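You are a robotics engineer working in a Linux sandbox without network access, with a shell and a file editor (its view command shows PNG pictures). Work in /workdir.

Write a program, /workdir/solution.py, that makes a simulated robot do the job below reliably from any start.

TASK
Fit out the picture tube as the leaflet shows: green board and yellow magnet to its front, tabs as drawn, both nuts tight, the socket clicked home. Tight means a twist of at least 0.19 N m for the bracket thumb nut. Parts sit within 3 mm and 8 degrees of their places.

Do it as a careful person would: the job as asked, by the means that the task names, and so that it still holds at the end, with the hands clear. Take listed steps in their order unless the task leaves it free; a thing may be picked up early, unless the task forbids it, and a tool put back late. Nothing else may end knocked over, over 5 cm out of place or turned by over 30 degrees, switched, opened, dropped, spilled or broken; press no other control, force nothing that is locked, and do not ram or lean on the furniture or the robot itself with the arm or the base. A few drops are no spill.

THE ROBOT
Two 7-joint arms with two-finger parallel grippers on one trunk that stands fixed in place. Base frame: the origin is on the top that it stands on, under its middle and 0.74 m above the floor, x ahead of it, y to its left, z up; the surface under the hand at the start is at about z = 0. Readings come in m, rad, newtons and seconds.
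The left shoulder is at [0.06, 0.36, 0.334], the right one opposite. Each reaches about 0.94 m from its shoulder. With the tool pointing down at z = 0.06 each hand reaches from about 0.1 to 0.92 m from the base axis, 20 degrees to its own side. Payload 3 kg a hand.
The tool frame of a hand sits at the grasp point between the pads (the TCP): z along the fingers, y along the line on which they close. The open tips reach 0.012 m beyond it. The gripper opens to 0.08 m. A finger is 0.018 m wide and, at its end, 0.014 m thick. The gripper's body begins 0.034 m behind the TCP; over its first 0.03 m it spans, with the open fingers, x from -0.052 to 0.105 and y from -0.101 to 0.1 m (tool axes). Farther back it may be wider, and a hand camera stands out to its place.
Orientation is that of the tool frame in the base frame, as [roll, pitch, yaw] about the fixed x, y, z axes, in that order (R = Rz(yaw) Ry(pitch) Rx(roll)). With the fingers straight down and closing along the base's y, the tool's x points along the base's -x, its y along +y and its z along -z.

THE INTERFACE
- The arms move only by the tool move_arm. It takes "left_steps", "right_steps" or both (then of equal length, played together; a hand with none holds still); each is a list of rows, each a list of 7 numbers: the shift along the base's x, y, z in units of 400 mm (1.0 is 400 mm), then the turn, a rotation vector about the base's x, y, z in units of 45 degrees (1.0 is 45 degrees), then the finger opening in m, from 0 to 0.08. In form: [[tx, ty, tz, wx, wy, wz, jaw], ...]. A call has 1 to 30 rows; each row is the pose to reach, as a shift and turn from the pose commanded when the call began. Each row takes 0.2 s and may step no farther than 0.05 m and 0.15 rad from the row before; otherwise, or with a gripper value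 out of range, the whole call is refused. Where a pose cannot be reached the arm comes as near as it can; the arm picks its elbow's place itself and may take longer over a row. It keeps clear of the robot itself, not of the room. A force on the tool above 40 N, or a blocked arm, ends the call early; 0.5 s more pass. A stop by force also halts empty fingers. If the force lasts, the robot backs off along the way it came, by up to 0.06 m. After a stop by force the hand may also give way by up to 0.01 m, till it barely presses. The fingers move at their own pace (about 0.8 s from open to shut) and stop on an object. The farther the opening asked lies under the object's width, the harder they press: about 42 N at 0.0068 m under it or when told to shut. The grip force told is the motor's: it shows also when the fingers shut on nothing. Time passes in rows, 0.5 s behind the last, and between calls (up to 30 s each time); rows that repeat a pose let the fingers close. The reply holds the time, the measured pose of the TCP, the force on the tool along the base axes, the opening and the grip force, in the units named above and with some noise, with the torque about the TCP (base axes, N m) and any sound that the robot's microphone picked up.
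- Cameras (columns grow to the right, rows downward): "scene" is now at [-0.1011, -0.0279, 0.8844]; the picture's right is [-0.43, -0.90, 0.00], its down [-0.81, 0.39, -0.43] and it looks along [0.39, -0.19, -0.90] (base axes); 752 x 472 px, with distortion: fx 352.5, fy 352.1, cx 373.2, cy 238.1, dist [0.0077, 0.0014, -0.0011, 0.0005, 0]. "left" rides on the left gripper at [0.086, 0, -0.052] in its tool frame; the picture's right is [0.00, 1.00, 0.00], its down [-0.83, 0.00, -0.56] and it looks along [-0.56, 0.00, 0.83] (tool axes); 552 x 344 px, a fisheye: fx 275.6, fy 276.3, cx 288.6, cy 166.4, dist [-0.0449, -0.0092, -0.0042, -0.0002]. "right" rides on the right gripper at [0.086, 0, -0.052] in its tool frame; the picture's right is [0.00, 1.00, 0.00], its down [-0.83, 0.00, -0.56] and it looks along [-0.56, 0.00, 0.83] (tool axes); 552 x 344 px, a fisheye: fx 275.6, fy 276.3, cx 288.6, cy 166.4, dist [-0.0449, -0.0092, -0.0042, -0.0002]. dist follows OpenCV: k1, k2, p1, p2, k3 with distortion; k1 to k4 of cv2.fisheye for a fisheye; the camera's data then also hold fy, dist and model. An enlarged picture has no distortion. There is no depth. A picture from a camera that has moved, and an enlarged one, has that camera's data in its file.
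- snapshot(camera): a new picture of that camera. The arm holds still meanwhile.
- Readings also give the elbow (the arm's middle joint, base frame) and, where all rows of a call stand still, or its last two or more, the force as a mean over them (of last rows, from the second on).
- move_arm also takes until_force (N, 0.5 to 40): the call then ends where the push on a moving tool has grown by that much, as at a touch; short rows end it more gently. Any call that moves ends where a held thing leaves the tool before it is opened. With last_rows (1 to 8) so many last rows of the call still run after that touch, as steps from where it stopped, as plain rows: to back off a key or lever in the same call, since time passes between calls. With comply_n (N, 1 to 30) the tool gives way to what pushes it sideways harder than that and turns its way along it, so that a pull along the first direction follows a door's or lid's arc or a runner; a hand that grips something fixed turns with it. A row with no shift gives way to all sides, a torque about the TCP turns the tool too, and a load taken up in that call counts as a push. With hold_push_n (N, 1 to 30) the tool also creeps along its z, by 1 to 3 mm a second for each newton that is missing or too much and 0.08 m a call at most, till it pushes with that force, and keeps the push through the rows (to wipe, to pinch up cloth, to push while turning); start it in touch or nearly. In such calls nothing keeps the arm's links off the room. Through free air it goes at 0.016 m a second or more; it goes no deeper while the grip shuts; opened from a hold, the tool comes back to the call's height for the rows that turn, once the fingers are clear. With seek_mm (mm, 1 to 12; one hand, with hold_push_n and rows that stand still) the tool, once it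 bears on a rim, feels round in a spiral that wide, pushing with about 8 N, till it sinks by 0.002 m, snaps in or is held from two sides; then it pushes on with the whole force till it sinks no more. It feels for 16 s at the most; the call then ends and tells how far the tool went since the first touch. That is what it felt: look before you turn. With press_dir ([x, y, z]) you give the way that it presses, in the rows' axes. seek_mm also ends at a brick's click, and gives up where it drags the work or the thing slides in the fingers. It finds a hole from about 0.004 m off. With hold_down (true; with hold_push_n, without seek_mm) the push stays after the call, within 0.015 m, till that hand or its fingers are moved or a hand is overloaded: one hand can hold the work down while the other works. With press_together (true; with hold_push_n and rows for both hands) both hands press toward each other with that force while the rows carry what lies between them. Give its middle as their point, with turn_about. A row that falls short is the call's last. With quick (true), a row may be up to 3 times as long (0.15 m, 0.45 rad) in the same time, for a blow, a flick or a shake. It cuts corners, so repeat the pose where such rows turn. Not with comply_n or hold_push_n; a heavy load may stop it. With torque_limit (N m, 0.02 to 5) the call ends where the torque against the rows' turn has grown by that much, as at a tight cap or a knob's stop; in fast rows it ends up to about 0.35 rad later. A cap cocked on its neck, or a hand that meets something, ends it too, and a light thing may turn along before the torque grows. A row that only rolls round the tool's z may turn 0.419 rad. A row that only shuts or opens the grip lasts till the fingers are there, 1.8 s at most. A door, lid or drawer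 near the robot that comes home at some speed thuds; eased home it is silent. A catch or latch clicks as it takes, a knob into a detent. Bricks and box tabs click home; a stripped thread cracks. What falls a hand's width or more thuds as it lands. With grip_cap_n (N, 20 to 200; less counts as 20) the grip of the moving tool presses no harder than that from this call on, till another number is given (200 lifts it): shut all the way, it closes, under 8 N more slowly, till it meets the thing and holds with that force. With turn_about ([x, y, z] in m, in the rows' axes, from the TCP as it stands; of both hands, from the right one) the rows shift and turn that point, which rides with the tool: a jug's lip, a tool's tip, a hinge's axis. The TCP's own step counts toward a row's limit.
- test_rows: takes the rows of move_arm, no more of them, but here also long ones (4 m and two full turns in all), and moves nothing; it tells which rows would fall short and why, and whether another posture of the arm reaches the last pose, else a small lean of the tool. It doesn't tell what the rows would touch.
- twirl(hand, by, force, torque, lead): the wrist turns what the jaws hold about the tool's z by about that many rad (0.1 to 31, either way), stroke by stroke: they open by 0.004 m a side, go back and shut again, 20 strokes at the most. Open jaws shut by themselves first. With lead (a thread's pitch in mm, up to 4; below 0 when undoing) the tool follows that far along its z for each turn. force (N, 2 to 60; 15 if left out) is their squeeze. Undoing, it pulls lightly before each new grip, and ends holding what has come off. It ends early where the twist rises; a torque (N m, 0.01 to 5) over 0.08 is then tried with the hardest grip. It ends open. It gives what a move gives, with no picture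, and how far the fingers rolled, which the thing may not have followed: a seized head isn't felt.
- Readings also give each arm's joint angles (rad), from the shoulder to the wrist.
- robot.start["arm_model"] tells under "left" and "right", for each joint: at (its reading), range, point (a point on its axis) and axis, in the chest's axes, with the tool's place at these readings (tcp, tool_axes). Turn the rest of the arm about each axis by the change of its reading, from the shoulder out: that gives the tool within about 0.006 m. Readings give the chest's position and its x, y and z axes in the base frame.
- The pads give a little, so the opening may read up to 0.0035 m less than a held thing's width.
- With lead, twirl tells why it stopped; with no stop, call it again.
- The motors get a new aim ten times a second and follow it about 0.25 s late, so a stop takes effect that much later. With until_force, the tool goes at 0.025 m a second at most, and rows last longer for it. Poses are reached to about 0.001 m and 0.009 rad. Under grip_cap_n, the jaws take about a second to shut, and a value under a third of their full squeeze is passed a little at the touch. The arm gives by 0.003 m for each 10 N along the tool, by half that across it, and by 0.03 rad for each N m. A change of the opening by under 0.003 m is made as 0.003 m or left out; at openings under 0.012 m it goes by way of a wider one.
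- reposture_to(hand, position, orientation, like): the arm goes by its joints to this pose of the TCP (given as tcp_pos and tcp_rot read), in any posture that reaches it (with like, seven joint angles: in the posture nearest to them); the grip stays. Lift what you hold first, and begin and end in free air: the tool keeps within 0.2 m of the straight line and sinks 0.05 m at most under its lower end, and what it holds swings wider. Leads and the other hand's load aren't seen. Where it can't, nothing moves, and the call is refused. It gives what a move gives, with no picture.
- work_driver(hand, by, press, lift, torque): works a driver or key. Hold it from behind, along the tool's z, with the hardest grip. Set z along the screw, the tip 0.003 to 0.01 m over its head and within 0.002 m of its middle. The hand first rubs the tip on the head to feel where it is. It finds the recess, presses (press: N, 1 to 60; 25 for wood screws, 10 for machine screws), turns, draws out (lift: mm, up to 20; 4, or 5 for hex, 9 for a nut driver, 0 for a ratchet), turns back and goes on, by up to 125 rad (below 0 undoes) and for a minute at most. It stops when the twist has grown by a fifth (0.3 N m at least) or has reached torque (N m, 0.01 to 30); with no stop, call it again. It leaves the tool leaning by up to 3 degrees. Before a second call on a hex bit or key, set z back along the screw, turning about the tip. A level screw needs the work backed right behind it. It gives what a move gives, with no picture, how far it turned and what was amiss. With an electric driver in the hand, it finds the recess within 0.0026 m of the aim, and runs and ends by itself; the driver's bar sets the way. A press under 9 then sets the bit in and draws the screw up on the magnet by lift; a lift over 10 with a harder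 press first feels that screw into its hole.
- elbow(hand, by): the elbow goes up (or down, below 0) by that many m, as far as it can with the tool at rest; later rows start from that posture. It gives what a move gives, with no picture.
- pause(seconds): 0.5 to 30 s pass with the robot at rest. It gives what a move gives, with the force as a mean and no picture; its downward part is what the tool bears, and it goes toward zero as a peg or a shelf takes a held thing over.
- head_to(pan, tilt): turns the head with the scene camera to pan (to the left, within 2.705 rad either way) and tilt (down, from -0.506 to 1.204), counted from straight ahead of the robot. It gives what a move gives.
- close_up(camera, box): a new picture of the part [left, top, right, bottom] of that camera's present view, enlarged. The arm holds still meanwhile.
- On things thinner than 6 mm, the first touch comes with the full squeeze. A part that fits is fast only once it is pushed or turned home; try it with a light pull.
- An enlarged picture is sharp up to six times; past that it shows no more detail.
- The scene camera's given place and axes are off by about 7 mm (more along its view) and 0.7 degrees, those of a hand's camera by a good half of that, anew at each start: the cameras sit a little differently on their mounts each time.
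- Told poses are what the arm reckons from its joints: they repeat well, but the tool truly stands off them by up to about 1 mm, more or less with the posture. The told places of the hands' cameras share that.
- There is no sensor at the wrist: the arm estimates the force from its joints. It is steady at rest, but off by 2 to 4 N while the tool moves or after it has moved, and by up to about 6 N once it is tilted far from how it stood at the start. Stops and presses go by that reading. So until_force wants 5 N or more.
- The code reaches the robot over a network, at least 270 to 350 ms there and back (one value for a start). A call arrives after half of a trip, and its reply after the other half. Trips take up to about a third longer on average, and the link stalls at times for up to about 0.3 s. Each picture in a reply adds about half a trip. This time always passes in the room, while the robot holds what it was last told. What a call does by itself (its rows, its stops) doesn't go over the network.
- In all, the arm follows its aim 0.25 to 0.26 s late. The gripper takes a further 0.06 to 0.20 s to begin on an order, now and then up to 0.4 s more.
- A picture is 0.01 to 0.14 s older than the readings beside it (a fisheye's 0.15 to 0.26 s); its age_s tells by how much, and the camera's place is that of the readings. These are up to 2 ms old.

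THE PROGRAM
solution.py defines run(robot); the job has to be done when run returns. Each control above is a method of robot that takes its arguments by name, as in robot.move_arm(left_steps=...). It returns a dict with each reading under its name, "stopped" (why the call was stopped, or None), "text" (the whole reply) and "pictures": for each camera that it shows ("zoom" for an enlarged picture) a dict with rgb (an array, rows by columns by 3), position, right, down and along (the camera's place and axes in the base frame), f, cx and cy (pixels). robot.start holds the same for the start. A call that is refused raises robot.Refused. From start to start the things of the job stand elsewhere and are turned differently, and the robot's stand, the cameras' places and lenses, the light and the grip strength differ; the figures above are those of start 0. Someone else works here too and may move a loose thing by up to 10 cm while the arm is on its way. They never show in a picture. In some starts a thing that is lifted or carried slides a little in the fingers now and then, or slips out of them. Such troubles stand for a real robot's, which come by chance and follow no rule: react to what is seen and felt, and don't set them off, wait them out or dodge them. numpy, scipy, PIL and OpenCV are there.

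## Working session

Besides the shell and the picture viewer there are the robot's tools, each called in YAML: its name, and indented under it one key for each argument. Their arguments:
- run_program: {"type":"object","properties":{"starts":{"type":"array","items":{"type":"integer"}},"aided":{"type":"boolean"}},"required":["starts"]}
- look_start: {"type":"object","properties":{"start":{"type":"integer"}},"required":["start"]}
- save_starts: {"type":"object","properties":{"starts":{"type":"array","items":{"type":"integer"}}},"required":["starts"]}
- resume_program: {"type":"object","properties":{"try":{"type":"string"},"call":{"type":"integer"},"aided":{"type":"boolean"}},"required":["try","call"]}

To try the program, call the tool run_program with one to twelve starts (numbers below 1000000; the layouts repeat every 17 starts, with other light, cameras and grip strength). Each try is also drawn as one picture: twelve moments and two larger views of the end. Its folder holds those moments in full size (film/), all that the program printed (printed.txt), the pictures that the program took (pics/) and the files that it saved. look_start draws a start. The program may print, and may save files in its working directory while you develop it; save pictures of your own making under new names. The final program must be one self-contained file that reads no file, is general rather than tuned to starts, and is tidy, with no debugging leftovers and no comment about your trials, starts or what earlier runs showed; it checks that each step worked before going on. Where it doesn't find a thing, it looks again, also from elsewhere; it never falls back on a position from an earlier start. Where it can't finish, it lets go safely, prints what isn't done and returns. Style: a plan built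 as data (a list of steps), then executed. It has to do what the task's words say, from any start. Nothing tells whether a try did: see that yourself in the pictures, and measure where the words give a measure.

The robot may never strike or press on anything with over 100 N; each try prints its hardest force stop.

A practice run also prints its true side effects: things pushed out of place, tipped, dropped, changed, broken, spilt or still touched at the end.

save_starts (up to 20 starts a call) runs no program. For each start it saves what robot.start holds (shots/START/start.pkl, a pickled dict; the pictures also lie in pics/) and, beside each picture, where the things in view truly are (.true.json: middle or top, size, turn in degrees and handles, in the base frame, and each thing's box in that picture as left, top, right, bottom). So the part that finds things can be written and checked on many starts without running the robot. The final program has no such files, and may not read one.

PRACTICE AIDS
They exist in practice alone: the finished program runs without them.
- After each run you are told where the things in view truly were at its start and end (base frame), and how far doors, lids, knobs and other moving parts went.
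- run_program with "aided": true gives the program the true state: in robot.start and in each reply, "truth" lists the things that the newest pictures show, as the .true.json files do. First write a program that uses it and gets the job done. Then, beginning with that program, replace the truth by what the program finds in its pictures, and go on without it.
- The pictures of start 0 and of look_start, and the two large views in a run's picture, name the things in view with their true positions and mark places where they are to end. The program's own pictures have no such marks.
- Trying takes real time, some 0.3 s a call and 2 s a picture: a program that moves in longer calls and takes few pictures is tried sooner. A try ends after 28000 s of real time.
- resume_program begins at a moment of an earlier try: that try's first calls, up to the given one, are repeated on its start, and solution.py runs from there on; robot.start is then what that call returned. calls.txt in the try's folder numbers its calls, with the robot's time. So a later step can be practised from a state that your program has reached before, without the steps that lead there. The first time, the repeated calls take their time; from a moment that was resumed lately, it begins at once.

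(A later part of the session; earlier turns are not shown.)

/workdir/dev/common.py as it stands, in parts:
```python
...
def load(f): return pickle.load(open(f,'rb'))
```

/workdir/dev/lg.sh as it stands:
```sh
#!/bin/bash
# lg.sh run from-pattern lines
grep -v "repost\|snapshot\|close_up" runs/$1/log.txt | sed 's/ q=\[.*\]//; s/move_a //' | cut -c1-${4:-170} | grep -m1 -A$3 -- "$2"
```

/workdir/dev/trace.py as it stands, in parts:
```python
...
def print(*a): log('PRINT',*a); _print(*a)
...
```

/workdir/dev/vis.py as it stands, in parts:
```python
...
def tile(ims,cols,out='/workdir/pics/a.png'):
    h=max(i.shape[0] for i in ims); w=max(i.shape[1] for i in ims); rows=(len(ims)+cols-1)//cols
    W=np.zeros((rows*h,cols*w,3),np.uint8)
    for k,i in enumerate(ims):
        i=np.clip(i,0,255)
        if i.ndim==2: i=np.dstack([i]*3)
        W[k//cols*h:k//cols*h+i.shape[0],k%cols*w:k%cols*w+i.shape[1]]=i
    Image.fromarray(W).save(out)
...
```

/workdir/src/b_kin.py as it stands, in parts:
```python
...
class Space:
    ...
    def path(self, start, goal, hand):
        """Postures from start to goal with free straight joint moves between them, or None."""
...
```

```bash
cd /workdir; cat src/e_view.py src/f_scene.py
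```

```text
# ---------------------------------------------------------------- pictures

FAINT = 0.3                         # the step in tone for each pixel that counts half as an edge


class View:
    """A picture with its camera; `mount` corrects the camera's told pose."""

    def __init__(self, picture, mount=np.eye(4)):
        self.rgb = picture["rgb"].astype(np.float32)
        self.focal = np.array([picture["f"], picture.get("fy", picture["f"])])
        self.centre, self.bend = np.array([picture["cx"], picture["cy"]]), picture.get("dist")
        axes = Rotation.from_matrix(np.c_[picture["right"], picture["down"], picture["along"]])
        self.told = pose(picture["position"], axes.as_rotvec())
        self.T = self.told @ mount
        self.tone = cv2.GaussianBlur(np.sqrt(self.rgb + 4), (0, 0), 0.7)

    def project(self, points):
        """Pixels of points in the base frame."""
        p = (points - self.T[:3, 3]) @ self.T[:3, :3]
        if self.bend is None:
            return self.centre + self.focal * p[..., :2] / np.maximum(p[..., 2:], 1e-6)
        off = np.hypot(p[..., :1], p[..., 1:2]) + 1e-12
        angle = np.arctan2(off, p[..., 2:])
        bent = angle * np.polyval([*self.bend[::-1], 1], np.minimum(angle, 1.2) ** 2)
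        return self.centre + self.focal * p[..., :2] * bent / off

    def inside(self, pixels, border=2):
        return np.all((pixels > border) & (pixels < np.array(self.rgb.shape[1::-1]) - 1 - border), -1)

    def scale(self, point):
        """Pixels for each metre at a point."""
        across = np.cross(point - self.T[:3, 3], self.T[:3, 1])
        return np.linalg.norm(self.project(point + MM * across / np.linalg.norm(across)) - self.project(point)) / MM

    def chroma(self, points):
        return chroma_of(sample(self.rgb, self.project(points)))

    def aim(self, height=0.0):
        """The point at a height that shows in the middle of the picture (of a fisheye: on its axis)."""
        ray = np.zeros(2) if self.bend is not None else (np.array(self.rgb.shape[1::-1]) / 2 - self.centre) / self.focal
        ray = self.T[:3, :3] @ np.r_[ray, 1]
        return self.T[:3, 3] + ray * (height - self.T[2, 3]) / ray[2]


def chroma_of(rgb):
    """Log ratios of red and of blue to green."""
    logs = np.log(rgb + 3)
    return logs[..., [0, 2]] - logs[..., 1:2]


def within(chroma, colour):
    return np.all((chroma > np.array(colour)[:, 0]) & (chroma < np.array(colour)[:, 1]), -1)


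def sample(image, pixels):
    """The image's values at an array of pixel positions."""
    rows = np.clip(pixels, -9, 9999).astype(np.float32).reshape(len(pixels), -1, 2)
    values = cv2.remap(image, rows, None, cv2.INTER_LINEAR, borderMode=cv2.BORDER_REPLICATE)
    return values.reshape(pixels.shape[:-1] + image.shape[2:])


def plane(centre, reach, step):
    """A level square grid of points; its rows run along y and its columns along x."""
    ticks = np.arange(-np.ceil(reach / step), np.ceil(reach / step) + 1) * step
    return np.stack(np.broadcast_arrays(ticks[None], ticks[:, None], 0), -1) + centre


def edge_peaks(view, edges, T, reach):
    """Where the picture has an edge across each edge point, within `reach` pixels.

    Gives the points that face the camera, their normals in the picture, the pixels found and a weight for each.
    """
    sight = apply(np.linalg.inv(T), view.T[:3, 3]) - edges[:, 0]
    edges = edges[(sight * edges[:, 2]).sum(1) > np.minimum(0.1 * np.linalg.norm(sight, axis=1), sight[:, 2] - MM)]
    pixels = view.project(apply(T, edges[:, 0]))
    tangent = view.project(apply(T, edges[:, 0] + 0.1 * MM * edges[:, 1])) - pixels
    tangent /= np.linalg.norm(tangent, axis=1, keepdims=True)
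    normal = tangent[:, ::-1] * (1, -1)
    offsets = np.arange(-np.ceil(reach) - 1.5, np.ceil(reach) + 1.6, 0.5)
    line = pixels[:, None] + offsets[:, None] * normal[:, None]
    profile = sum(sample(view.tone, line + k * tangent[:, None]) for k in (-1, 0, 1)) / 3
    slope, offsets = np.linalg.norm(profile[:, 2:] - profile[:, :-2], axis=-1), offsets[2:-2]
    before, here, after = slope[:, :-2], slope[:, 1:-1], slope[:, 2:]
    strength = np.where((here >= before) & (here > after), here ** 2 / (here ** 2 + FAINT ** 2), 0)
    k = np.arange(len(here)), np.argmax(strength * here ** 0.3 * np.exp(-(offsets / reach) ** 2), axis=1)
    between = np.clip((after - before)[k] / np.maximum(2 * here - before - after, 1e-6)[k], -1, 1) / 4
    return edges[:, 0], normal, pixels + (offsets[k[1]] + between)[:, None] * normal, strength[k] * view.inside(pixels)


def fit_edges(views, edges, T, slack, reach, marks=None):
    """Move a shape from T till its edges lie on those in the pictures: (pose, share of the edges that were found).

    `slack` tells how far it may be off along and about its own axes (0 holds it); six more numbers free the
    camera's mount likewise, and the views are then left corrected. The edges may at first be `reach` off.
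    `marks` gives for each view a point of the shape and its pixel.
    """
    slack = np.r_[slack, np.zeros(12 - len(slack))]
    free, middle = slack > 0, edges[:, 0].mean(0)
    cameras, scales = [v.T for v in views], np.array([v.scale(apply(T, middle)) for v in views])

    def move(x):
        d = np.zeros(12)
        d[free] = x * slack[free]
        for view, camera in zip(views, cameras):
            view.T = camera @ pose(d[6:9], d[9:])
        return T @ pose(middle + d[:3], d[3:6]) @ pose(-middle)

    def misses(x):
        at = move(x)
        return np.concatenate([((v.project(apply(at, points)) - found) * normal).sum(1)
                               for v, (points, normal, found, _) in zip(views, peaks)]
                              + [v.project(apply(at, point)) - found for v, (point, found) in zip(views, marks or [])])

    x = np.zeros(free.sum())
    for narrow in (1, 1, .6, .4, .25, .15, .15):
        at, widths = move(x), np.maximum(1.5, reach * narrow * scales)
        peaks = [edge_peaks(v, edges, at, width) for v, width in zip(views, widths)]
        counts = [len(p[3]) for p in peaks]
        strength, widths = np.concatenate([p[3] for p in peaks]), np.repeat(widths, counts)
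        for _ in range(3):
            miss = misses(x)
            weights = np.full(len(miss), 4.0)
            weights[:len(widths)] = np.sqrt(strength / (widths ** 2 + (2.5 * miss[:len(widths)]) ** 2))
            J = np.array([misses(x + 1e-3 * e) - miss for e in np.eye(len(x))]) * weights / 1e-3
            x = x - np.linalg.solve(J @ J.T + np.eye(len(x)), J @ (miss * weights) + x)
    close = np.exp(-(misses(x)[:len(widths)] / np.repeat(np.maximum(1, 0.3 * MM * scales), counts)) ** 2)
    return move(x), (strength * close).mean()


def edge_field(view, grid, step):
    """The direction of the edges on a level grid, as complex numbers of twice their angle and of size up to 1."""
    pixels = view.project(grid)
    blur = max(0.3, 0.45 * step * view.scale(grid.mean((0, 1))))
    flat = sample(cv2.GaussianBlur(view.tone, (0, 0), blur), pixels)
    slope = cv2.Sobel(flat, -1, 1, 0, scale=1 / 8) + 1j * cv2.Sobel(flat, -1, 0, 1, scale=1 / 8)
    power = (abs(slope) ** 2).sum(-1)
    faint = FAINT * min(1, step * view.scale(grid.mean((0, 1))))
    return (slope ** 2).sum(-1) / (power + 0.5 * cv2.GaussianBlur(power, (0, 0), 2) + faint ** 2) * view.inside(pixels)


def match_edges(field, edges, step, turn=0):
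    """For each place on the grid of an edge field, how well the edges match there, seen from above."""
    place, along = (np.exp(1j * turn) * (edges[:, k, 0] + 1j * edges[:, k, 1]) for k in (0, 1))
    size = int(abs(place).max() / step) + 2
    kernel = np.zeros((2 * size + 1,) * 2, complex)
    np.add.at(kernel, tuple(np.rint(v / step).astype(int) + size for v in (place.imag, place.real)), -along ** 2)
    return sum(cv2.filter2D(np.float32(f(field)), -1, np.float32(f(kernel))) for f in (np.real, np.imag)) / len(edges)


def search_edges(view, edges, centre, reach, step, turns=(0,), keep=4):
    """Level poses at the height of `centre` in which the shape's topmost edges best match the picture."""
    height = edges[:, 0, 2].max()
    edges = edges[edges[:, 0, 2] > height - 1.6 * MM]
    grid = plane(centre + UP * height, reach + np.linalg.norm(edges[:, 0, :2], axis=1).max(), step)
    field = edge_field(view, grid, step)
    best, turned = np.zeros(field.shape), np.zeros(field.shape)
    for turn in turns:
        match = match_edges(field, edges, step, turn)
        turned, best = np.where(match > best, turn, turned), np.maximum(match, best)
    near = abs(grid[..., :2] - centre[:2]).max(-1) <= reach
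    rows, columns = np.nonzero((best == ndimage.maximum_filter(best, 5)) & near & (best > 0.1))
    order = np.argsort(-best[rows, columns])[:keep]
    return [level(grid[r, c] - UP * height, turned[r, c]) for r, c in zip(rows[order], columns[order])]


def find_pins(view, tube, reach):
    """The middle of the tips of the tube's pins, within `reach` of where the pose `tube` has it, or None.

    The tips show as bright spots, unless they lie in the shade; the cap's rim below them is a second cue.
    """
    step, middle = 0.125 * MM, apply(tube, UP * PIN_TOP)
    grid = plane(middle, reach + .013, step)
    flat = cv2.GaussianBlur(sample(view.tone.mean(-1), view.project(grid)), (0, 0), 3.2)
    (yy, xy), xx = np.gradient(np.gradient(flat, axis=0)), np.gradient(np.gradient(flat, axis=1), axis=1)
    spots = np.sqrt(np.maximum(-(xx + yy) / 2 - np.hypot((xx - yy) / 2, xy), 0) / 0.05)
    match = np.mean([np.roll(np.tanh(spots), (-round(y / step), -round(x / step)), (0, 1))
                     for x, y, _ in PINS @ tube[:3, :3].T], 0)
    rim = match_edges(edge_field(view, grid + UP * (CAP_TOP - PIN_TOP), step), CAP, step)
    match = np.where(np.linalg.norm(grid - middle, axis=-1) < reach, match + 0.5 * rim, 0)
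    best = np.unravel_index(match.argmax(), match.shape)
    rival = match[np.linalg.norm(grid - grid[best], axis=-1) > 1.5 * MM].max()
    return grid[best] if match[best] > max(0.6, 1.3 * rival) else None

# ---------------------------------------------------------------- reading the scene

def bench_chroma(views):
    """The chroma of the green bench, from the greener pixels of the pictures."""
    pixels = np.concatenate([chroma_of(cv2.blur(v.rgb, (3, 3)))[::3, ::3].reshape(-1, 2) for v in views])
    return np.median(pixels[pixels[:, 0] < np.percentile(pixels[:, 0], 30)], 0) + (.015, 0)


def find_tube(views, bench):
    """The tube's pose from pictures of the bench, by its stand and the red spot on its front, or None."""
    found = []
    for view in views:
        for T in search_edges(view, STAND, view.aim(), .2, 1.5 * MM, np.arange(0, 180, 2) * DEG, keep=3):
            if within(view.chroma(apply(T, STAND_FACE)) - bench, BEIGE).mean() > 0.5:
                found.append(fit_edges([view], STAND, T, (.003, .003, .004, 0, 0, .03), .002))
    T, share = max(found, key=lambda f: f[1], default=(None, 0))
    if share < 0.45:
        return None
    ways = [level(T[:3, 3] * (1, 1, 0), azimuth_of(side * T[:3, 0])) for side in (1, -1)]
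    red = [sum(within(v.chroma(apply(T, ANODE)) - bench, SCARLET).mean() for v in views) for T in ways]
    return ways[int(np.argmax(red))] if abs(red[0] - red[1]) > 0.2 else None


def turn_to_nose(views, bench, part, T):
    """T turned to where the colour of the part's nose shows, and how plainly it does."""
    n, turns = part.nose, np.arange(0, 360, 2) * DEG
    patch = box_points((part.radius + 2 * MM, n.reach - MM), (MM - n.half, n.half - MM), (n.top, n.top), 2 * MM)
    points = np.array([apply(T @ level((0, 0, 0), turn), patch) for turn in turns])
    tints = [np.clip((v.chroma(points) - bench) @ n.tint, 0, .6).mean(1) for v in views
             if v.inside(v.project(points)).mean() > 0.8]
    if not tints:
        return T, 0
    tint = ndimage.gaussian_filter1d(np.mean(tints, 0), 2, mode="wrap")
    return T @ level((0, 0, 0), turns[tint.argmax()]), tint.max() - np.median(tint)


def sightings(view, bench, part, centre, reach, keep=4):
    """Where a picture shows the part, level and within `reach` of `centre`: [(share of its edges, pose)]."""
    step = np.clip(0.9 / view.scale(centre + UP * part.height), 0.3 * MM, 1.2 * MM)
    turns = {BRACKET: np.arange(0, 180, 1.5), SOCKET: np.arange(0, 45, 5)}.get(part, np.zeros(1)) * DEG
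    found = []
    for T in search_edges(view, np.vstack(part.rims), centre, reach, step * (1 + (part is BRACKET)), turns, keep):
        if within(view.chroma(apply(T, circle(part.face, part.height)[:, 0])) - bench, part.colour).mean() < 0.5:
            continue
        T, plain = turn_to_nose([view], bench, part, T) if part.nose else (T, 1)
        if plain > 0.08:
            slack = (.002, .002, .001, 0, 0, .05 if part.symmetry else 0)
            found.append(fit_edges([view], part.edges(), T, slack, 1.2 * MM)[::-1])
    return sorted(found, key=lambda f: -f[0])


def find_parts(views, bench, part):
    """Where pictures of the bench show a part: [(score, pose)], the best first."""
    seen = sorted([s for v in views for z in part.lies_at for s in sightings(v, bench, part, v.aim(z), .27, keep=10)],
                  key=lambda s: -s[0])
    found = []
    while seen:
        T = seen[0][1]
        same = [np.linalg.norm(other[:2, 3] - T[:2, 3]) < .01 for _, other in seen]
        shares, seen = [s[0] for s, alike in zip(seen, same) if alike], [s for s, alike in zip(seen, same) if not alike]
        T[2, 3] = min(part.lies_at, key=lambda z: abs(z - T[2, 3]))
        if part.nose:
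            T = turn_to_nose(views, bench, part, T)[0]
        found.append((shares[0] + 0.25 * sum(shares[1:2]), T))
    return sorted(found, key=lambda f: -f[0])


class Relief:
    """Whatever stands on the bench: the room that no line of sight to bare bench has passed through."""
    STEP, LOW, HIGH = .005, np.array([0, -1.1, 0]), np.array([.76, .5, .38])
    CEILING = .28                   # nothing on the bench is higher
    SLENDER = 1.45                  # nor higher than that many times its width

    def __init__(self, views, bench):
        xs, ys, self.zs = (np.arange(a, b, self.STEP) for a, b in zip(self.LOW, self.HIGH))
        self.floor = np.stack(np.meshgrid(xs, ys, [0], indexing="ij"), -1)[:, :, 0]
        self.centre, self.radius, self.top = (self.LOW + self.HIGH)[:2] / 2, 1, self.CEILING + .02
        bare = [(v, self.bare(v, bench)) for v in views]
        taken = ~self.clear(bare, self.floor)
        full = np.zeros(taken.shape + (int(self.CEILING / self.STEP),), bool)
        full[taken] = ~self.clear(bare, self.floor[taken][:, None] + UP * self.zs[:full.shape[2], None])
        labels, _ = ndimage.label(full)
        heights = (np.isin(labels, labels[taken, 0]) * np.arange(1, full.shape[2] + 1)).max(-1) * self.STEP
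        patches, n = ndimage.label(taken)
        width = 2 * self.STEP * ndimage.maximum(ndimage.distance_transform_edt(taken), patches, np.arange(n + 1))
        self.heights, self.field = np.minimum(heights, self.SLENDER * width[patches]), None

    @staticmethod
    def bare(view, bench):
        """The pixels that show bare bench."""
        rgb = cv2.blur(view.rgb, (3, 3))
        green = np.uint8(within(chroma_of(rgb) - bench, BENCH) & (rgb[..., 1] > 20))
        green = cv2.morphologyEx(green, cv2.MORPH_OPEN, np.ones((5, 5)))
        _, labels, stats, _ = cv2.connectedComponentsWithStats(green, connectivity=4)
        return green * (stats[:, cv2.CC_STAT_AREA] > 600)[labels]

    @staticmethod
    def clear(bare, points):
        seen = np.zeros(points.shape[:-1], bool)
        for view, mask in bare:
            pixels = view.project(points[~seen])
            inside = view.inside(pixels)
            inside[inside] = mask[tuple(np.rint(pixels[inside]).astype(int).T[::-1])]
            seen[~seen] = inside
        return seen

    def leave_out(self, obstacles, margin):
        """Forget what is known better as these obstacles."""
        for o in obstacles:
            self.heights[o.distance(self.floor - UP) < margin] = 0
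        self.field = None

    def distance(self, p):
        if self.field is None:
            heights = ndimage.grey_opening(self.heights, 2)
            heights = np.maximum(heights, ndimage.maximum_filter(heights, 3) * (heights > 0))
            free = self.zs >= heights[..., None]
            self.field = np.float32((ndimage.distance_transform_edt(free) - 0.5) * self.STEP)
            self.field -= np.float32(np.clip((self.zs - .08) * 0.1, 0, .012))
        index = (p - self.LOW) / self.STEP
        gap = ndimage.map_coordinates(self.field, np.moveaxis(index, -1, 0), order=1, mode="nearest")
        return np.hypot(np.maximum(gap, 0), np.maximum(self.LOW[0] - .015 - p[..., 0], 0)) + np.minimum(gap, 0)
```

```bash
cd /workdir; cat src/b_kin.py; cat dev/stock.py dev/vis.py dev/vm.py dev/w1.py
```

```text
# ---------------------------------------------------------------- the arm's shape

UPPER_ARM, FOREARM, ELBOW_OFFSET, WRIST_OFFSET, WRIST_TO_TCP = 0.316, 0.384, 0.0825, 0.088, 0.207
LINKS = [(0, 0, 0), (0, 0, -1), (0, UPPER_ARM, 1), (ELBOW_OFFSET, 0, 1), (-ELBOW_OFFSET, FOREARM, -1),
         (0, 0, 1), (WRIST_OFFSET, 0, 1)]                   # offset, length and twist in quarter turns
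BALLS = np.array([                                          # link, centre in that link's frame, radius
    (0, 0, 0, -.16, .058), (0, 0, -.01, -.11, .06), (0, 0, -.04, -.06, .058), (0, 0, -.03, 0, .056),
    (0, 0, -.075, 0, .056), (1, 0, 0, .03, .056), (1, 0, 0, .075, .056), (1, 0, -.06, .04, .058),
    (1, 0, -.11, .01, .06), (1, 0, -.16, 0, .058), (2, 0, 0, -.1, .06), (2, .02, .02, -.055, .055),
    (2, .0825, .02, 0, .055), (2, .0825, .058, 0, .054), (3, 0, 0, .02, .055), (3, 0, 0, .058, .054),
    (3, -.06, .055, .02, .055), (3, -.0825, .1, 0, .06), (4, 0, 0, -.23, .06), (4, 0, .03, -.18, .05),
    (4, 0, .07, -.13, .035), (4, 0, .085, -.08, .035), (4, 0, .08, 0, .052), (4, 0, .03, 0, .052),
    (5, 0, 0, .005, .05), (5, .045, 0, 0, .048), (5, .088, .035, 0, .047), (5, .088, -.01, 0, .047),
    (6, 0, 0, .075, .046)])
BALL_LINK, BALL_RADIUS = BALLS[:, 0].astype(int), BALLS[:, 4]
PALM = 0.034                                                # from the TCP back to the gripper's body
SELF_GAP = 0.022                                            # what the arm itself keeps from the robot's body
PAD_MIDDLE = 0.003                                          # from the TCP on to the middle of the pads


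def box_points(xs, ys, zs, step):
    """Points on the surface of a box."""
    axes = [np.linspace(a, b, max(2, int(np.ceil(abs(b - a) / step)) + 1)) for a, b in (xs, ys, zs)]
    grid = np.stack(np.meshgrid(*axes, indexing="ij"), -1)
    outer = np.ones(grid.shape[:3], bool)
    outer[1:-1, 1:-1, 1:-1] = False
    return grid[outer]


HAND_BOXES = np.array([[(-.032, .032), (-.102, .102), (-.058, -PALM)], [(-.032, .032), (-.102, .102), (-.115, -.08)],
                       [(-.052, -.036), (-.016, .016), (-.11, -.044)], [(.074, .108), (-.015, .015), (-.08, -.044)],
                       [(.035, .085), (-.007, .007), (-.12, -.085)]])
HAND_BODY = np.vstack([box_points(*box, step) for box, step in zip(HAND_BOXES, (.0125, .035, .016, .016, .02))])
FINGER = np.vstack([box_points((-.009, .009), (0, .014), (-.006, .011), .009),
                    box_points((-.0105, .0105), (.008, .027), (-.03, -.02), .011)])


def hand_points(jaw, load=None):
    """Points on the hand, and on what it holds, in the tool frame."""
    finger = FINGER + (0, jaw / 2, 0)
    return np.vstack([HAND_BODY, finger, finger * (1, -1, 1)] + ([] if load is None else [load]))


class Kinematics:
    """Joint readings to poses and back, for one arm."""

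    def __init__(self, start, hand):
        model = start["arm_model"][hand]
        side = 1 if hand == "right" else -1
        self.shoulder = np.array(model["point"][0]) + start["chest position"]
        self.low, self.high = np.array(model["range"]).T
        self.sign = np.array([side, 1, side, -1, side, -1, side])
        self.zero = np.array([0, 0, 0, 0, 0, np.pi, 0])
        self.mount, self.flange = pose(self.shoulder), level((0, 0, WRIST_TO_TCP), np.pi)
        self.joints = [pose((offset, 0, 0), (twist * np.pi / 2, 0, 0)) for offset, _, twist in LINKS]

    def frames(self, joints):
        """The seven link frames and the tool frame, for each row of joint readings."""
        angles = np.atleast_2d(joints) * self.sign + self.zero
        T, out = self.mount, []
        for (_, length, _), joint, angle in zip(LINKS, self.joints, angles.T):
            spin = np.tile(np.eye(4), (len(angle), 1, 1))
            spin[:, 0, 0] = spin[:, 1, 1] = np.cos(angle)
            spin[:, 1, 0], spin[:, 0, 1], spin[:, 2, 3] = np.sin(angle), -np.sin(angle), length
            T = T @ joint @ spin
            out.append(T)
        return np.stack(out + [T @ self.flange], 1)

    def tool(self, joints):
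        return self.frames(joints)[0, 7]

    def margin(self, joints):
        return np.minimum(joints - self.low, self.high - joints).min(-1)

    def postures(self, T):
        """Postures within the joints' ranges that put the tool at T: closest together where the range runs out."""
        def dot(a, b):
            return (a * b).sum(-1)

        def mix(angle, a, b):
            return np.cos(angle)[:, None] * a + np.sin(angle)[:, None] * b

        upper, fore = np.hypot(UPPER_ARM, ELBOW_OFFSET), np.hypot(FOREARM, ELBOW_OFFSET)
        bends = np.arctan2(ELBOW_OFFSET, UPPER_ARM), np.arctan2(ELBOW_OFFSET, FOREARM)
        t7 = np.arange(self.low[6], self.high[6], 0.008) * self.sign[6]
        x6, y6 = mix(t7, -T[:3, 0], T[:3, 1]), -T[:3, 2]
        reach = T[:3, 3] + WRIST_TO_TCP * y6 - WRIST_OFFSET * x6 - self.shoulder
        d = np.sqrt(dot(reach, reach))
        out = []
        with np.errstate(invalid="ignore"):
            t4 = np.arccos((upper ** 2 + fore ** 2 - d ** 2) / (2 * upper * fore)) - np.pi - sum(bends)
            cone = np.arccos((fore ** 2 + d ** 2 - upper ** 2) / (2 * fore * d)) + bends[1]
            a, b = dot(x6, reach) / d, dot(y6, reach) / d
            for branch in (1, -1):
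                t6 = (np.arctan2(a, b) + branch * np.arccos(np.cos(cone) / np.hypot(a, b)) + 1) % (2 * np.pi) - 1
                z5, x5 = mix(t6, y6, x6), mix(t6, x6, -y6)
                x4 = dot(reach, z5)[:, None] * z5 - reach
                x4 /= np.sqrt(dot(x4, x4))[:, None]
                t5 = np.arctan2(-dot(x4, np.cross(z5, x5)), dot(x4, x5))
                x3, z3 = mix(t4, x4, -z5), mix(t4, z5, x4)
                for flip in (1, -1):
                    t1, t2 = np.arctan2(flip * z3[:, 1], flip * z3[:, 0]), flip * np.arccos(z3[:, 2])
                    ahead = np.c_[np.cos(t1), np.sin(t1), 0 * t1]
                    t3 = np.arctan2(dot(x3, np.cross(UP, ahead)), dot(x3, mix(t2, ahead, -UP)))
                    out.append((np.c_[t1, t2, t3, t4, t5, t6, t7] - self.zero) * self.sign)
            out = np.vstack(out)
            out = out[self.margin(out) > 0.01]
        way = np.cumsum(abs(np.diff(out, axis=0, prepend=9)).max(1) / np.clip(self.margin(out), 0.03, 0.2))
        return out[np.diff(way.astype(int), prepend=-1) > 0]


# ---------------------------------------------------------------- the room

class Pillar:
    """An upright cylinder that stands on the bench."""

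    def __init__(self, centre, radius, top):
        self.centre, self.radius, self.top = np.array(centre[:2], float), radius, top

    def distance(self, p):
        return np.maximum(np.hypot(p[..., 0] - self.centre[0], p[..., 1] - self.centre[1]) - self.radius,
                          p[..., 2] - self.top)


class Block:
    """A box that stands on the bench; `slope` leans its -x face back by that much for each metre up."""

    def __init__(self, centre, azimuth, half, top, slope=0.0):
        self.centre, self.half, self.top, self.slope = np.array(centre[:2], float), half, top, slope
        self.cos, self.sin, self.radius = np.cos(azimuth), np.sin(azimuth), np.hypot(*half)

    def distance(self, p):
        dx, dy = p[..., 0] - self.centre[0], p[..., 1] - self.centre[1]
        x, y = dx * self.cos + dy * self.sin, dy * self.cos - dx * self.sin
        face = (self.slope * p[..., 2] - x - self.half[0]) / np.hypot(1, self.slope)
        return np.maximum(np.maximum(face, x - self.half[0]), np.maximum(abs(y) - self.half[1], p[..., 2] - self.top))


def nearest(obstacles, points, radii=0.0, within=0.06):
    """For each row of points, the least gap to the obstacles, up to `within`."""
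    gap = np.full(len(points), within)
    flat, reach = points.reshape(-1, 3), within + np.max(radii)
    low, high = flat.min(0) - reach, flat.max(0) + reach
    for o in obstacles:
        if o.top > low[2] and np.all(o.centre + o.radius > low[:2]) and np.all(o.centre - o.radius < high[:2]):
            gap = np.minimum(gap, (o.distance(points) - radii).min(1))
    return gap


class Space:
    """Gaps between the right arm and the room or the robot, and paths that keep them."""

    def __init__(self, kin):
        self.kin, self.random = kin, np.random.default_rng(1)
        foot = kin.shoulder[:2]
        self.body = [Pillar(foot, .068, .14), Block(foot - (.068, 0), 0, (.078, .082), .02),
                     Block(foot - (.07, 0), 0, (.07, .07), .14), Block(foot * (1, -1) + (.1, 0), 0, (.35, .12), 1.1),
                     Pillar((0, 0), .032, .02), Block((-.04, 0), 0, (.076, .01), .088), Pillar((-.02, 0), .03, 1.1)]
        self.room = []

    def hand_gaps(self, tools, hand):
        """For each tool pose, the hand's least gaps to the room and to the robot's fixed body, and its height."""
        points = hand @ tools[:, :3, :3].transpose(0, 2, 1) + tools[:, None, :3, 3]
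        room = np.minimum(nearest(self.room, points), points[:, :len(HAND_BODY), 2].min(1) + .003)
        return room, nearest(self.body, points), points[..., 2].min(1)

    def arm_gaps(self, joints):
        """For each posture, the links' least gaps to the room and to the robot."""
        F = self.kin.frames(joints)
        balls = (F[:, BALL_LINK, :3, :3] @ BALLS[:, 1:4, None])[..., 0] + F[:, BALL_LINK][..., :3, 3]
        moving, outer, inner = BALL_LINK >= 2, BALL_LINK >= 4, BALL_LINK <= 1
        room = np.minimum(nearest(self.room, balls[:, moving], BALL_RADIUS[moving]),
                          (balls[:, moving, 2] - BALL_RADIUS[moving]).min(1))
        apart = np.linalg.norm(balls[:, outer, None] - balls[:, None, inner], axis=-1)
        own = np.minimum(nearest(self.body, balls[:, moving], BALL_RADIUS[moving]),
                         (apart - BALL_RADIUS[outer, None] - BALL_RADIUS[inner]).min((1, 2)))
        near = inner | (BALL_LINK == 4)
        local = (balls[:, near] - F[:, 7, None, :3, 3]) @ F[:, 7, :3, :3]
        outside = np.maximum(HAND_BOXES[:, :, 0] - local[:, :, None], local[:, :, None] - HAND_BOXES[:, :, 1])
        apart = np.linalg.norm(np.maximum(outside, 0), axis=-1).min(2) - BALL_RADIUS[near]
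        return room, np.minimum(own, apart.min(1))

    def gaps(self, joints, hand):
        """Least gaps to the room and to the robot, and the height of the hand's lowest point."""
        room, own, height = self.hand_gaps(self.kin.frames(joints)[:, 7], hand)
        return (*np.minimum((room, own), self.arm_gaps(joints)), height)

    def path(self, start, goal, hand):
        """Postures from start to goal with free straight joint moves between them, or None."""
        ends = np.array(self.gaps([start, goal], hand)).min(1)
        floor = np.array([0, SELF_GAP, 0])
        need = np.minimum((.018, .033, .045), ends - 0.2 * abs(ends - floor) - 0.5 * MM)
        lean = min(np.cos(55 * DEG), -self.kin.frames([start, goal])[:, 7, 2, 2].max() - 0.02)

        def free(a, b):
            q = np.linspace(a, b, int(abs(b - a).max() / 0.035) + 2)[1:]
            for some in (q[::-5], q):
                if (-self.kin.frames(some)[:, 7, 2, 2]).min() < lean:
                    return False
                if np.any(np.array(self.gaps(some, hand)).min(1) < need):
                    return False
            return True

        if free(start, goal):
            return [start, goal]
        trees = [[(start, None)], [(goal, None)]]
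        for k in range(900):
            aim = self.sample(start, goal, k)
            reached = []
            for tree in (trees[k % 2], trees[1 - k % 2]):
                node = min(tree, key=lambda n: joint_distance(n[0], aim))
                for _ in range(8):
                    span = abs(aim - node[0]).max()
                    q = node[0] + (aim - node[0]) * min(1, 0.4 / max(span, 1e-9))
                    if span < 1e-9 or not free(node[0], q):
                        break
                    node = (q, node)
                    tree.append(node)
                reached.append(node)
                if len(reached) == 1:
                    aim = node[0]
            if abs(reached[0][0] - reached[1][0]).max() < 1e-9:
                halves = [unroll(n) for n in (reached if k % 2 == 0 else reached[::-1])]
                return self.shorten(halves[0][::-1] + halves[1][1:], free)
        return None

    def sample(self, start, goal, k):
        """A posture to grow the search toward: mostly one with the tool down, above the way."""
        a, b = self.kin.tool(start), self.kin.tool(goal)
        t = self.random.choice([0, 1, self.random.random()])
        between, spread = start + t * (goal - start), min(0.2, 0.04 + k * 0.002)
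        if k % 4 < 3:
            place = a[:3, 3] + t * (b[:3, 3] - a[:3, 3]) + self.random.normal(0, spread, 3) * (1, 1, 0)
            place[2] += self.random.uniform(0, 0.25)
            T = self.kin.tool(between) if k % 4 else tool_pose(place, self.random.uniform(-np.pi, np.pi))
            q = self.kin.postures(pose(place, self.random.normal(0, 0.2, 3)) @ pose(-T[:3, 3]) @ T)
            q = q[self.kin.margin(q) > 0.04]
            if len(q):
                return q[np.argmin(joint_distance(q, between) + self.random.uniform(0, 8 * spread, len(q)))]
        return np.clip(between + self.random.normal(0, 4 * spread, 7), self.kin.low + 0.04, self.kin.high - 0.04)

    def shorten(self, path, free):
        for _ in range(2):
            short, i = [path[0]], 0
            while i < len(path) - 1:
                i = next(j for j in range(len(path) - 1, i, -1) if j == i + 1 or free(path[i], path[j]))
                short.append(path[i])
            path = [q for a, b in zip(short, short[1:]) for q in np.linspace(a, b, 4, endpoint=False)] + short[-1:]
            path.reverse()
        return short[::-1]


def joint_distance(a, b):
    return np.linalg.norm((a - b) * (1, 1, 1, 1, .7, .7, .35), axis=-1)


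def unroll(node):
    return [] if node is None else [node[0]] + unroll(node[1])

exec(open('/workdir/dev/vis.py').read())
def rundir(n,pat='03[12]'): return glob.glob('/workdir/runs/%s_start%d'%(pat,n))[0]
def stocked(n):
    run=rundir(n); J=Job(Fake(n%17)); S=load(sorted(glob.glob(run+'/stock*.pkl'))[-1]); J.tube=S['tube']; J.eye.mount=S['mount']
    J.things=[Thing(PARTS[k],T) for k,T in S['things']]; J.rests=[Block(c,a,REST_HALF,REST_TOP) for c,a in S['rests']]
    R=J.relief=Relief.__new__(Relief); R.heights=S['heights']; R.field=None
    xs,ys,R.zs=(np.arange(a,b,R.STEP) for a,b in zip(R.LOW,R.HIGH)); R.floor=np.stack(np.meshgrid(xs,ys,[0],indexing='ij'),-1)[:,:,0]
    R.centre,R.radius,R.top=(R.LOW+R.HIGH)[:2]/2,1,R.CEILING+.02
    J.truth=S['truth']; J.run=run
    return J
def pic(run,m,mount=None):
    f=glob.glob(run+'/pics/%03d_*.json'%m['n']); f=[g for g in f if 'true' not in g][0]; d=json.load(open(f)); d['rgb']=np.array(Image.open(f[:-4]+'png').convert('RGB'))
    return View(d,m['mount'] if mount is None else mount)
def mapim(J,k=4):
    R=J.relief; im=cv2.applyColorMap(np.uint8(np.clip(R.heights/0.29*255,0,255)),cv2.COLORMAP_TURBO)[...,::-1]*(R.heights[...,None]>0)
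    J.furnish()
    for o in J.arm.space.room[2:]+J.arm.space.body[:3]+J.arm.space.body[4:]: im[o.distance(R.floor-UP)<0]=200
    return cv2.resize(im[::-1,::-1][:,40:-20].copy(),None,fx=k,fy=k,interpolation=cv2.INTER_NEAREST)
def why(J,tools,jaw):
    S=J.arm.space; hand=hand_points(jaw); full=S.room; out=[]; S.room=[]; base=S.hand_gaps(np.array(tools),hand)[0].min()
    for o in full:
        S.room=[o]; g=S.hand_gaps(np.array(tools),hand)[0].min()
        if g<0.008 and g<base-1e-6: out.append('%s@%s %.1f'%(type(o).__name__,np.round(o.centre,2),g*1000))
    S.room=full; own=S.hand_gaps(np.array(tools),hand)[1].min()
    arm=[]
    for T in tools:
        q=J.arm.kin.postures(T)
        if not len(q): arm.append('unreach'); continue
        r,o=S.arm_gaps(q); m=J.arm.kin.margin(q); sc=np.min([(r-.006)*7,(o-SELF_GAP)*11,m],0); k=sc.argmax(); arm.append('r%.0f o%.0f m%.2f'%(r[k]*1000,o[k]*1000,m[k]))
    return 'own %.0f | %s | %s'%(own*1000,'; '.join(out),'; '.join(arm))
def soft(J,tools,jaw):
    S=J.arm.space; r,o,_=S.hand_gaps(np.array(tools),hand_points(jaw)); sc=min((r.min()-.0015)*25,(o.min()-SELF_GAP)*11)
    if sc<-.25: return sc
    for T in tools:
        q=J.arm.kin.postures(T)
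        if not len(q): return -1
        r,o=S.arm_gaps(q); sc=min(sc,np.min([(r-.006)*7,(o-SELF_GAP)*11,J.arm.kin.margin(q)],0).max())
    return sc
def upto(n,name,near):
    J=stocked(n); th=min([t for t in J.things if name in t.part.name],key=lambda t:np.linalg.norm(t.T[:2,3]-near))
    k=[s.part for s in SEATS].index(th.part)+(th.part is NUT); J.fitted=SEATS[:k]; J.things=[t for t in J.things if t.part not in [s.part for s in J.fitted]]; J.furnish(without=th)
    return J,th
exec(open('/workdir/dev/common.py').read())
from PIL import Image
RUNS=sorted(glob.glob('/workdir/runs/029_start*')+glob.glob('/workdir/runs/030_start*'),key=lambda r:int(r.split('start')[1]))
RUNS=[r for r in RUNS if os.path.exists(r+'/truth.pkl')]
def tile(ims,cols,out='/workdir/pics/a.png'):
    h=max(i.shape[0] for i in ims); w=max(i.shape[1] for i in ims); rows=(len(ims)+cols-1)//cols
    W=np.zeros((rows*h,cols*w,3),np.uint8)
    for k,i in enumerate(ims):
        i=np.clip(i,0,255)
        if i.ndim==2: i=np.dstack([i]*3)
        W[k//cols*h:k//cols*h+i.shape[0],k%cols*w:k%cols*w+i.shape[1]]=i
    Image.fromarray(W).save(out)
def rectify(v,T,half,n=540,grid=0.005,gamma=1):
    g=plane(np.zeros(3),half,2*half/n)[:n,:n]; im=sample(v.rgb,v.project(apply(T,g)))[::-1].copy()
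    im=255*(im/255)**gamma
    if grid:
        o=im.copy(); c=np.ceil(n/2)
        for k in range(-int(half/grid),int(half/grid)+1):
            i=int(round(k*grid*n/2/half+c)); col=(255,255,0) if k==0 else (0,255,255)
            cv2.line(o,(i,0),(i,n),col,1); cv2.line(o,(0,n-1-i),(n,n-1-i),col,1)
        im=0.8*im+0.2*o
    return im
def overlay(v,edges,T,size=420,crop=1.25,text='',gamma=0.8):
    p=apply(T,edges[:,0]); u=v.project(p); s=v.T[:3,3]-p; ok=(s*(edges[:,2]@T[:3,:3].T)).sum(1)>0.1*np.linalg.norm(s,axis=1)
    c=(u.min(0)+u.max(0))/2; h=(u.max(0)-u.min(0)).max()/2*crop; k=size/2/h
    im=cv2.warpAffine(v.rgb,np.array([[k,0,size/2-k*c[0]],[0,k,size/2-k*c[1]]]),(size,size),flags=cv2.INTER_CUBIC)
    im=(255*(np.clip(im,0,255)/255)**gamma).astype(np.uint8)
    for q in ((u[ok]-c)*k+size/2): cv2.circle(im,tuple(np.rint(q*16).astype(int)),12,(0,255,255),-1,cv2.LINE_AA,4)
    cv2.putText(im,text,(3,14),0,0.45,(255,255,0),1)
    return im
import sys,pickle,glob,numpy as np
from PIL import Image, ImageDraw
def vm(files,cols=4,size=400,out='/workdir/pics/a.png'):
    n=len(files); rows=(n+cols-1)//cols
    W=Image.new('RGB',(size*min(cols,n),size*rows))
    for i,f in enumerate(files):
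        im=Image.fromarray(pickle.load(open(f,'rb'))['pic']['rgb']) if f.endswith('pkl') else Image.open(f).convert('RGB')
        k=size/max(im.size); im=im.resize((int(im.size[0]*k),int(im.size[1]*k)),Image.LANCZOS)
        ImageDraw.Draw(im).text((3,3),f.split('/')[-1][:-4],fill=(255,255,0))
        W.paste(im,((i%cols)*size,(i//cols)*size))
    W.save(out)
if __name__=='__main__': vm(sys.argv[3:],int(sys.argv[1]),int(sys.argv[2]))
exec(open('/workdir/dev/stock.py').read())
def fm(c): return '%.3f'%c.score+(' s%.0f l%.0f sl%.0f a%.0f'%(c.grip.side/DEG,c.grip.lean/DEG,c.grip.slide/MM,c.grip.aside/MM) if c.grip else '')
for n in map(int,sys.argv[1:]):
    J=stocked(n); t0=time.time(); k=0
    for seat in SEATS:
        part=seat.part; t=time.time()
        direct,detour,thing=max([(*J.ways(seat,th),th) for th in J.things if th.part is part],key=lambda w:max(w[0].score,.3*w[1].score))
        k+=direct.score<=.6*detour.score
        if max(direct.score,detour.score)<.06 or (part is BRACKET and detour.score): print('%d %-10s %s direct %s detour %s %.0fs'%(n,part.name[-10:],thing.T[:2,3],fm(direct),fm(detour),time.time()-t))
        J.things.remove(thing); J.fitted.append(seat)
    print(n,'detours',k,'%.0fs'%(time.time()-t0),end='; ')
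```

```bash
cd /workdir; ls runs/034_start16 | head -20; dev/lg.sh 034_start16 "fit red" 60 200 | grep -v "^   #" | head -50; python3 -c "
import pickle
M=pickle.load(open('runs/034_start16/meta.pkl','rb'))
print([(m['n'],m['who']) for m in M if m['who']=='pick'])"
```

```text
calls.txt
film
film.png
log.txt
meta.pkl
pics
printed.txt
solution.py
stock1.pkl
stock2.pkl
stock3.pkl
stock4.pkl
stock5.pkl
stock6.pkl
fit red centring ring
fetch red centring ring
ways red centring ring red centring ring(91.5 -11.3 0.0) az -163.8 tilt 0.0
pick red centring ring(91.5 -11.3 0.0) az -163.8 tilt 0.0 score 0.103 side -10 lean 45 slide 0.000
     sightings red centring ring []
PRINT fit the red centring ring: the red centring ring isn't where it was
back_off
fit red centring ring
fetch red centring ring
take_stock
look_round
map_bench
  -> focus magnet(248.8 -37.9 0.0) az 0.0 tilt 0.0 truth ([0.249, -0.037, 0.007], -99.0)
  -> red centring ring(92.6 -11.6 0.0) az -165.7 tilt 0.0 truth ([0.087, -0.011, 0.004], -76.0)
  -> ion trap(331.0 -128.2 0.0) az 117.9 tilt 0.0 truth ([0.33, -0.124, 0.005], -153.0)
  -> blue centring ring(132.1 -198.9 0.0) az 26.1 tilt 0.0 truth ([0.137, -0.194, 0.004], 114.0)
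  -> neck socket(376.8 -580.5 0.0) az 30.6 tilt 0.0 truth ([0.375, -0.579, 0.009], -58.0)
  cpu 18 s
ways red centring ring red centring ring(92.6 -11.6 0.0) az -165.7 tilt 0.0
pick red centring ring(92.6 -11.6 0.0) az -165.7 tilt 0.0 score 0.106 side -10 lean 45 slide 0.000
     sightings red centring ring ['0.24 (90.0 -8.6 0.1) az -7.0 tilt 0.0']
PRINT fit the red centring ring: the red centring ring isn't where it was
back_off
fit red centring ring
fetch red centring ring
take_stock
look_round
map_bench
  -> focus magnet(247.2 -37.3 0.0) az 0.0 tilt 0.0 truth ([0.249, -0.037, 0.007], -99.0)
  -> ion trap(329.8 -130.7 0.0) az 112.0 tilt 0.0 truth ([0.33, -0.124, 0.005], -153.0)
  -> red centring ring(93.4 -11.7 0.0) az -165.8 tilt 0.0 truth ([0.087, -0.011, 0.004], -76.0)
  -> blue centring ring(128.5 -197.8 0.0) az 20.4 tilt 0.0 truth ([0.137, -0.194, 0.004], 114.0)
  -> neck socket(374.2 -577.9 0.0) az 34.1 tilt 0.0 truth ([0.375, -0.579, 0.009], -58.0)
  cpu 20 s
ways red centring ring red centring ring(93.4 -11.7 0.0) az -165.8 tilt 0.0
pick red centring ring(93.4 -11.7 0.0) az -165.8 tilt 0.0 score 0.109 side 5 lean 45 slide 0.000
     sightings red centring ring []
PRINT fit the red centring ring: the red centring ring isn't where it was
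back_off
fit red centring ring
fetch red centring ring
take_stock
look_round
map_bench
  -> focus magnet(247.7 -37.8 0.0) az 0.0 tilt 0.0 truth ([0.249, -0.037, 0.007], -99.0)
  -> ion trap(330.5 -130.5 0.0) az 114.0 tilt 0.0 truth ([0.33, -0.124, 0.005], -153.0)
  -> blue centring ring(128.9 -198.2 0.0) az 20.3 tilt 0.0 truth ([0.137, -0.194, 0.004], 114.0)
  -> neck socket(376.9 -578.3 0.0) az 30.6 tilt 0.0 truth ([0.375, -0.579, 0.009], -58.0)
  -> red centring ring(91.6 -11.3 0.0) az -163.3 tilt 0.0 truth ([0.087, -0.011, 0.004], -76.0)
  cpu 17 s
[(46, 'pick'), (87, 'pick'), (108, 'pick'), (126, 'pick'), (146, 'pick'), (164, 'pick'), (296, 'pick'), (338, 'pick'), (382, 'pick'), (419, 'pick'), (461, 'pick')]
```

```bash
cd /workdir; python3 dev/vm.py 5 330 $(for n in 296 338 382 419 461; do ls runs/034_start16/pics/${n}_*.png; done)
```

```text
ls: cannot access 'runs/034_start16/pics/296_*.png': No such file or directory
ls: cannot access 'runs/034_start16/pics/338_*.png': No such file or directory
ls: cannot access 'runs/034_start16/pics/382_*.png': No such file or directory
ls: cannot access 'runs/034_start16/pics/419_*.png': No such file or directory
ls: cannot access 'runs/034_start16/pics/461_*.png': No such file or directory
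Traceback (most recent call last):
AttributeError: '_idat' object has no attribute 'fileno'

During handling of the above exception, another exception occurred:

Traceback (most recent call last):
  File "/workdir/dev/vm.py", line 12, in <module>
    if __name__=='__main__': vm(sys.argv[3:],int(sys.argv[1]),int(sys.argv[2]))
                             ~~^^^^^^^^^^^^^^^^^^^^^^^^^^^^^^^^^^^^^^^^^^^^^^^^
  File "/workdir/dev/vm.py", line 11, in vm
    W.save(out)
    ~~~~~~^^^^^
ValueError: cannot write empty image
```

View /workdir/pics/a.png

```bash
cd /workdir; ls runs/034_start16/pics | wc -l; ls runs/034_start16/pics | grep png | tr '\n' ' ' | cut -c1-1500; du -sh runs; df -h /workdir | tail -1
```

```text
296
000_left.png 000_right.png 000_scene.png 004_right.png 005_zoom.png 007_right.png 008_zoom.png 011_right.png 012_zoom.png 014_right.png 015_zoom.png 018_right.png 019_zoom.png 024_right.png 025_zoom.png 027_right.png 029_zoom.png 032_right.png 034_right.png 036_right.png 042_right.png 046_zoom.png 049_zoom.png 053_zoom.png 057_zoom.png 067_right.png 068_zoom.png 071_right.png 072_zoom.png 074_right.png 075_zoom.png 077_right.png 078_zoom.png 081_right.png 082_zoom.png 085_right.png 086_zoom.png 089_right.png 091_right.png 093_right.png 098_right.png 106_zoom.png 116_zoom.png 117_zoom.png 118_zoom.png 125_zoom.png 130_zoom.png 137_zoom.png 138_zoom.png 140_zoom.png 146_zoom.png 150_zoom.png 158_zoom.png 159_zoom.png 160_zoom.png 168_zoom.png 172_zoom.png 179_zoom.png 180_zoom.png 181_zoom.png 187_zoom.png 192_zoom.png 199_zoom.png 200_zoom.png 201_zoom.png 208_zoom.png 209_zoom.png 210_zoom.png 217_zoom.png 223_zoom.png 272_zoom.png 281_zoom.png 329_zoom.png 336_zoom.png 342_right.png 343_zoom.png 345_right.png 346_zoom.png 348_right.png 349_zoom.png 351_right.png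 352_zoom.png 355_right.png 356_zoom.png 358_right.png 359_zoom.png 361_right.png 362_zoom.png 364_right.png 366_right.png 368_right.png 372_right.png 380_zoom.png 386_right.png 387_zoom.png 389_right.png 390_zoom.png 392_right.png 393_zoom.png 395_right.png 396_zoom.png 398_right.png 399_zoom.png 403_right.png 404_zoom.png 406_right.png 407_zoom.png 409_right.png 411_right.png 413_right.png 418_right.png 426_zoom.png
1.5G	runs
/dev/vda        252G  3.0G   79G   4% /
```

```bash
cd /workdir; head -30 runs/034_start16/calls.txt | cut -c1-150; grep -c . runs/034_start16/calls.txt; grep -c REFUSED runs/034_start16/log.txt; python3 -c "
import pickle
M=pickle.load(open('runs/034_start16/meta.pkl','rb'))
print([(m['n'],m['who'][:5]) for m in M][:30], len(M))"; tail -5 runs/034_start16/log.txt | cut -c1-200
```

```text
1 4.1 s move_arm
2 5.8 s reposture_to
3 6.1 s snapshot
4 6.6 s close_up
5 8.3 s reposture_to
6 8.6 s snapshot
7 9.2 s close_up
8 10.9 s reposture_to
9 11.3 s snapshot
10 11.8 s close_up
11 13.8 s reposture_to
12 14.2 s snapshot
13 14.7 s close_up
14 16.8 s reposture_to
15 17.1 s snapshot
16 17.6 s close_up
17 20.2 s reposture_to
18 21.9 s reposture_to
19 23.7 s reposture_to
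20 24.1 s snapshot
21 24.6 s close_up
22 26.7 s reposture_to
23 27.1 s snapshot
24 27.6 s close_up
25 33.2 s reposture_to
26 33.5 s snapshot
27 35.8 s reposture_to
28 36.2 s snapshot
29 38.0 s reposture_to
30 38.3 s snapshot
461
0
[(4, 'look_'), (5, 'look_'), (7, 'look_'), (8, 'look_'), (10, 'look_'), (11, 'look_'), (13, 'look_'), (14, 'look_'), (16, 'look_'), (17, 'look_'), (21, 'look_'), (22, 'look_'), (24, 'look_'), (25, 'look_'), (27, 'look_'), (29, 'look_'), (31, 'look_'), (35, 'look_'), (38, 'calib'), (40, 'calib'), (43, 'calib'), (46, 'pick'), (54, 'look_'), (55, 'look_'), (57, 'look_'), (58, 'look_'), (60, 'look_'), (61, 'look_'), (63, 'look_'), (64, 'look_')] 145
     sightings red centring ring ['0.24 (87.9 -11.1 0.3) az 10.7 tilt 0.0', '0.23 (87.9 -7.2 -0.2) az -16.9 tilt 0.0']
PRINT fit the red centring ring: the red centring ring isn't where it was
back_off
   #461 move_a t=1012 (1.0) p=[0.0955, -0.0114, 0.08] w=0.0497 g=0 F=[0.5, -0.1, -1.4] Tz=-0.13 
PRINT Not done: fit the red centring ring; fit the blue centring ring; fit the focus magnet; fit the ion trap; fit the neck socket; take the hand clear
```

```bash
cd /workdir; cat >> dev/stock.py <<'E'
def metas(run):
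    M=load(run+'/meta.pkl'); F=sorted([f for f in glob.glob(run+'/pics/*.png') if not os.path.basename(f).startswith('000_')],key=lambda f:int(os.path.basename(f).split('_')[0]))
    assert len(F)==len(M),(len(F),len(M))
    for m,f in zip(M,F): m['n']=int(os.path.basename(f).split('_')[0]); m['file']=f
    return M
E
cat > /tmp/t.py <<'E'
exec(open('/workdir/dev/stock.py').read())
M=metas('/workdir/runs/034_start16'); P=[m for m in M if m['who']=='pick'][-5:]
print([m['n'] for m in P])
tile([cv2.resize(np.array(Image.open(m['file']).convert('RGB')),(330,330)) for m in P],5)
E
cat dev/common.py; OMP_NUM_THREADS=1 python3 /tmp/t.py
```

```text
import pickle,time,json,sys,os,glob
exec(''.join(open(f).read() for f in sorted(glob.glob('/workdir/src/[a-y]_*.py'))))
np.set_printoptions(precision=3,suppress=True,linewidth=200)
PARTS={p.name:p for p in (CUSHION,YOKE,BRACKET,NUT,RED,BLUE,MAGNET,TRAP,SOCKET)}
class Fake:
    class Refused(Exception): pass
    def __init__(s,n): s.start=pickle.load(open(f'/workdir/shots/{n}/start.pkl','rb'))
def part_pose(t):
    p=PARTS[t['name']]; az=(t['yaw']-(0 if p is BRACKET else 90))*DEG
    c=np.array(t['centre'],float); c[2]=t['foot_top_z'][0] if 'foot_top_z' in t else p.lies_at[0]
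    if p.nose: c-=heading(az)*(p.nose.reach-max(p.radius,p.foot))/2
    return level(c,az)
def truth(n):
    T={}
    for c in ['scene','right','left']:
        for t in json.load(open(f'/workdir/shots/{n}/pics/000_{c}.true.json'))['things']: T[(t['name'],tuple(t['centre']))]=t
    return list(T.values())
TY={0:-.4,1:-.25,2:-.45,3:-.4,4:-.25,5:-.35,6:-.4,7:-.35,8:-.35,9:-.35,10:-.4,11:-.35,12:-.35,13:-.45,14:-.35,15:-.45,16:-.35}
def fixed_room(things,ty):
    room=[Block((0.125,ty-0.323),0,(0.135,0.055),0.105),Block((0.15,ty-0.6),0,(0.1,0.2),0.11),Block((0.414,ty-0.565),0,(0.097,0.21),0.265,0.5)]
    for t in things:
        if t['name']=='picture tube leaflet': room.append(Block(t['centre'],(t['yaw']+90)*DEG,(0.097,0.21),0.265,0.5))
        if t['name']=='bracket rest': room.append(Block(t['centre'],t['yaw']*DEG,(0.022,0.045),0.014))
    return room
def all_truth(n):
    """things of a layout"""
    return truth(n)
def load(f): return pickle.load(open(f,'rb'))
[336, 380, 426, 464, 508]
```

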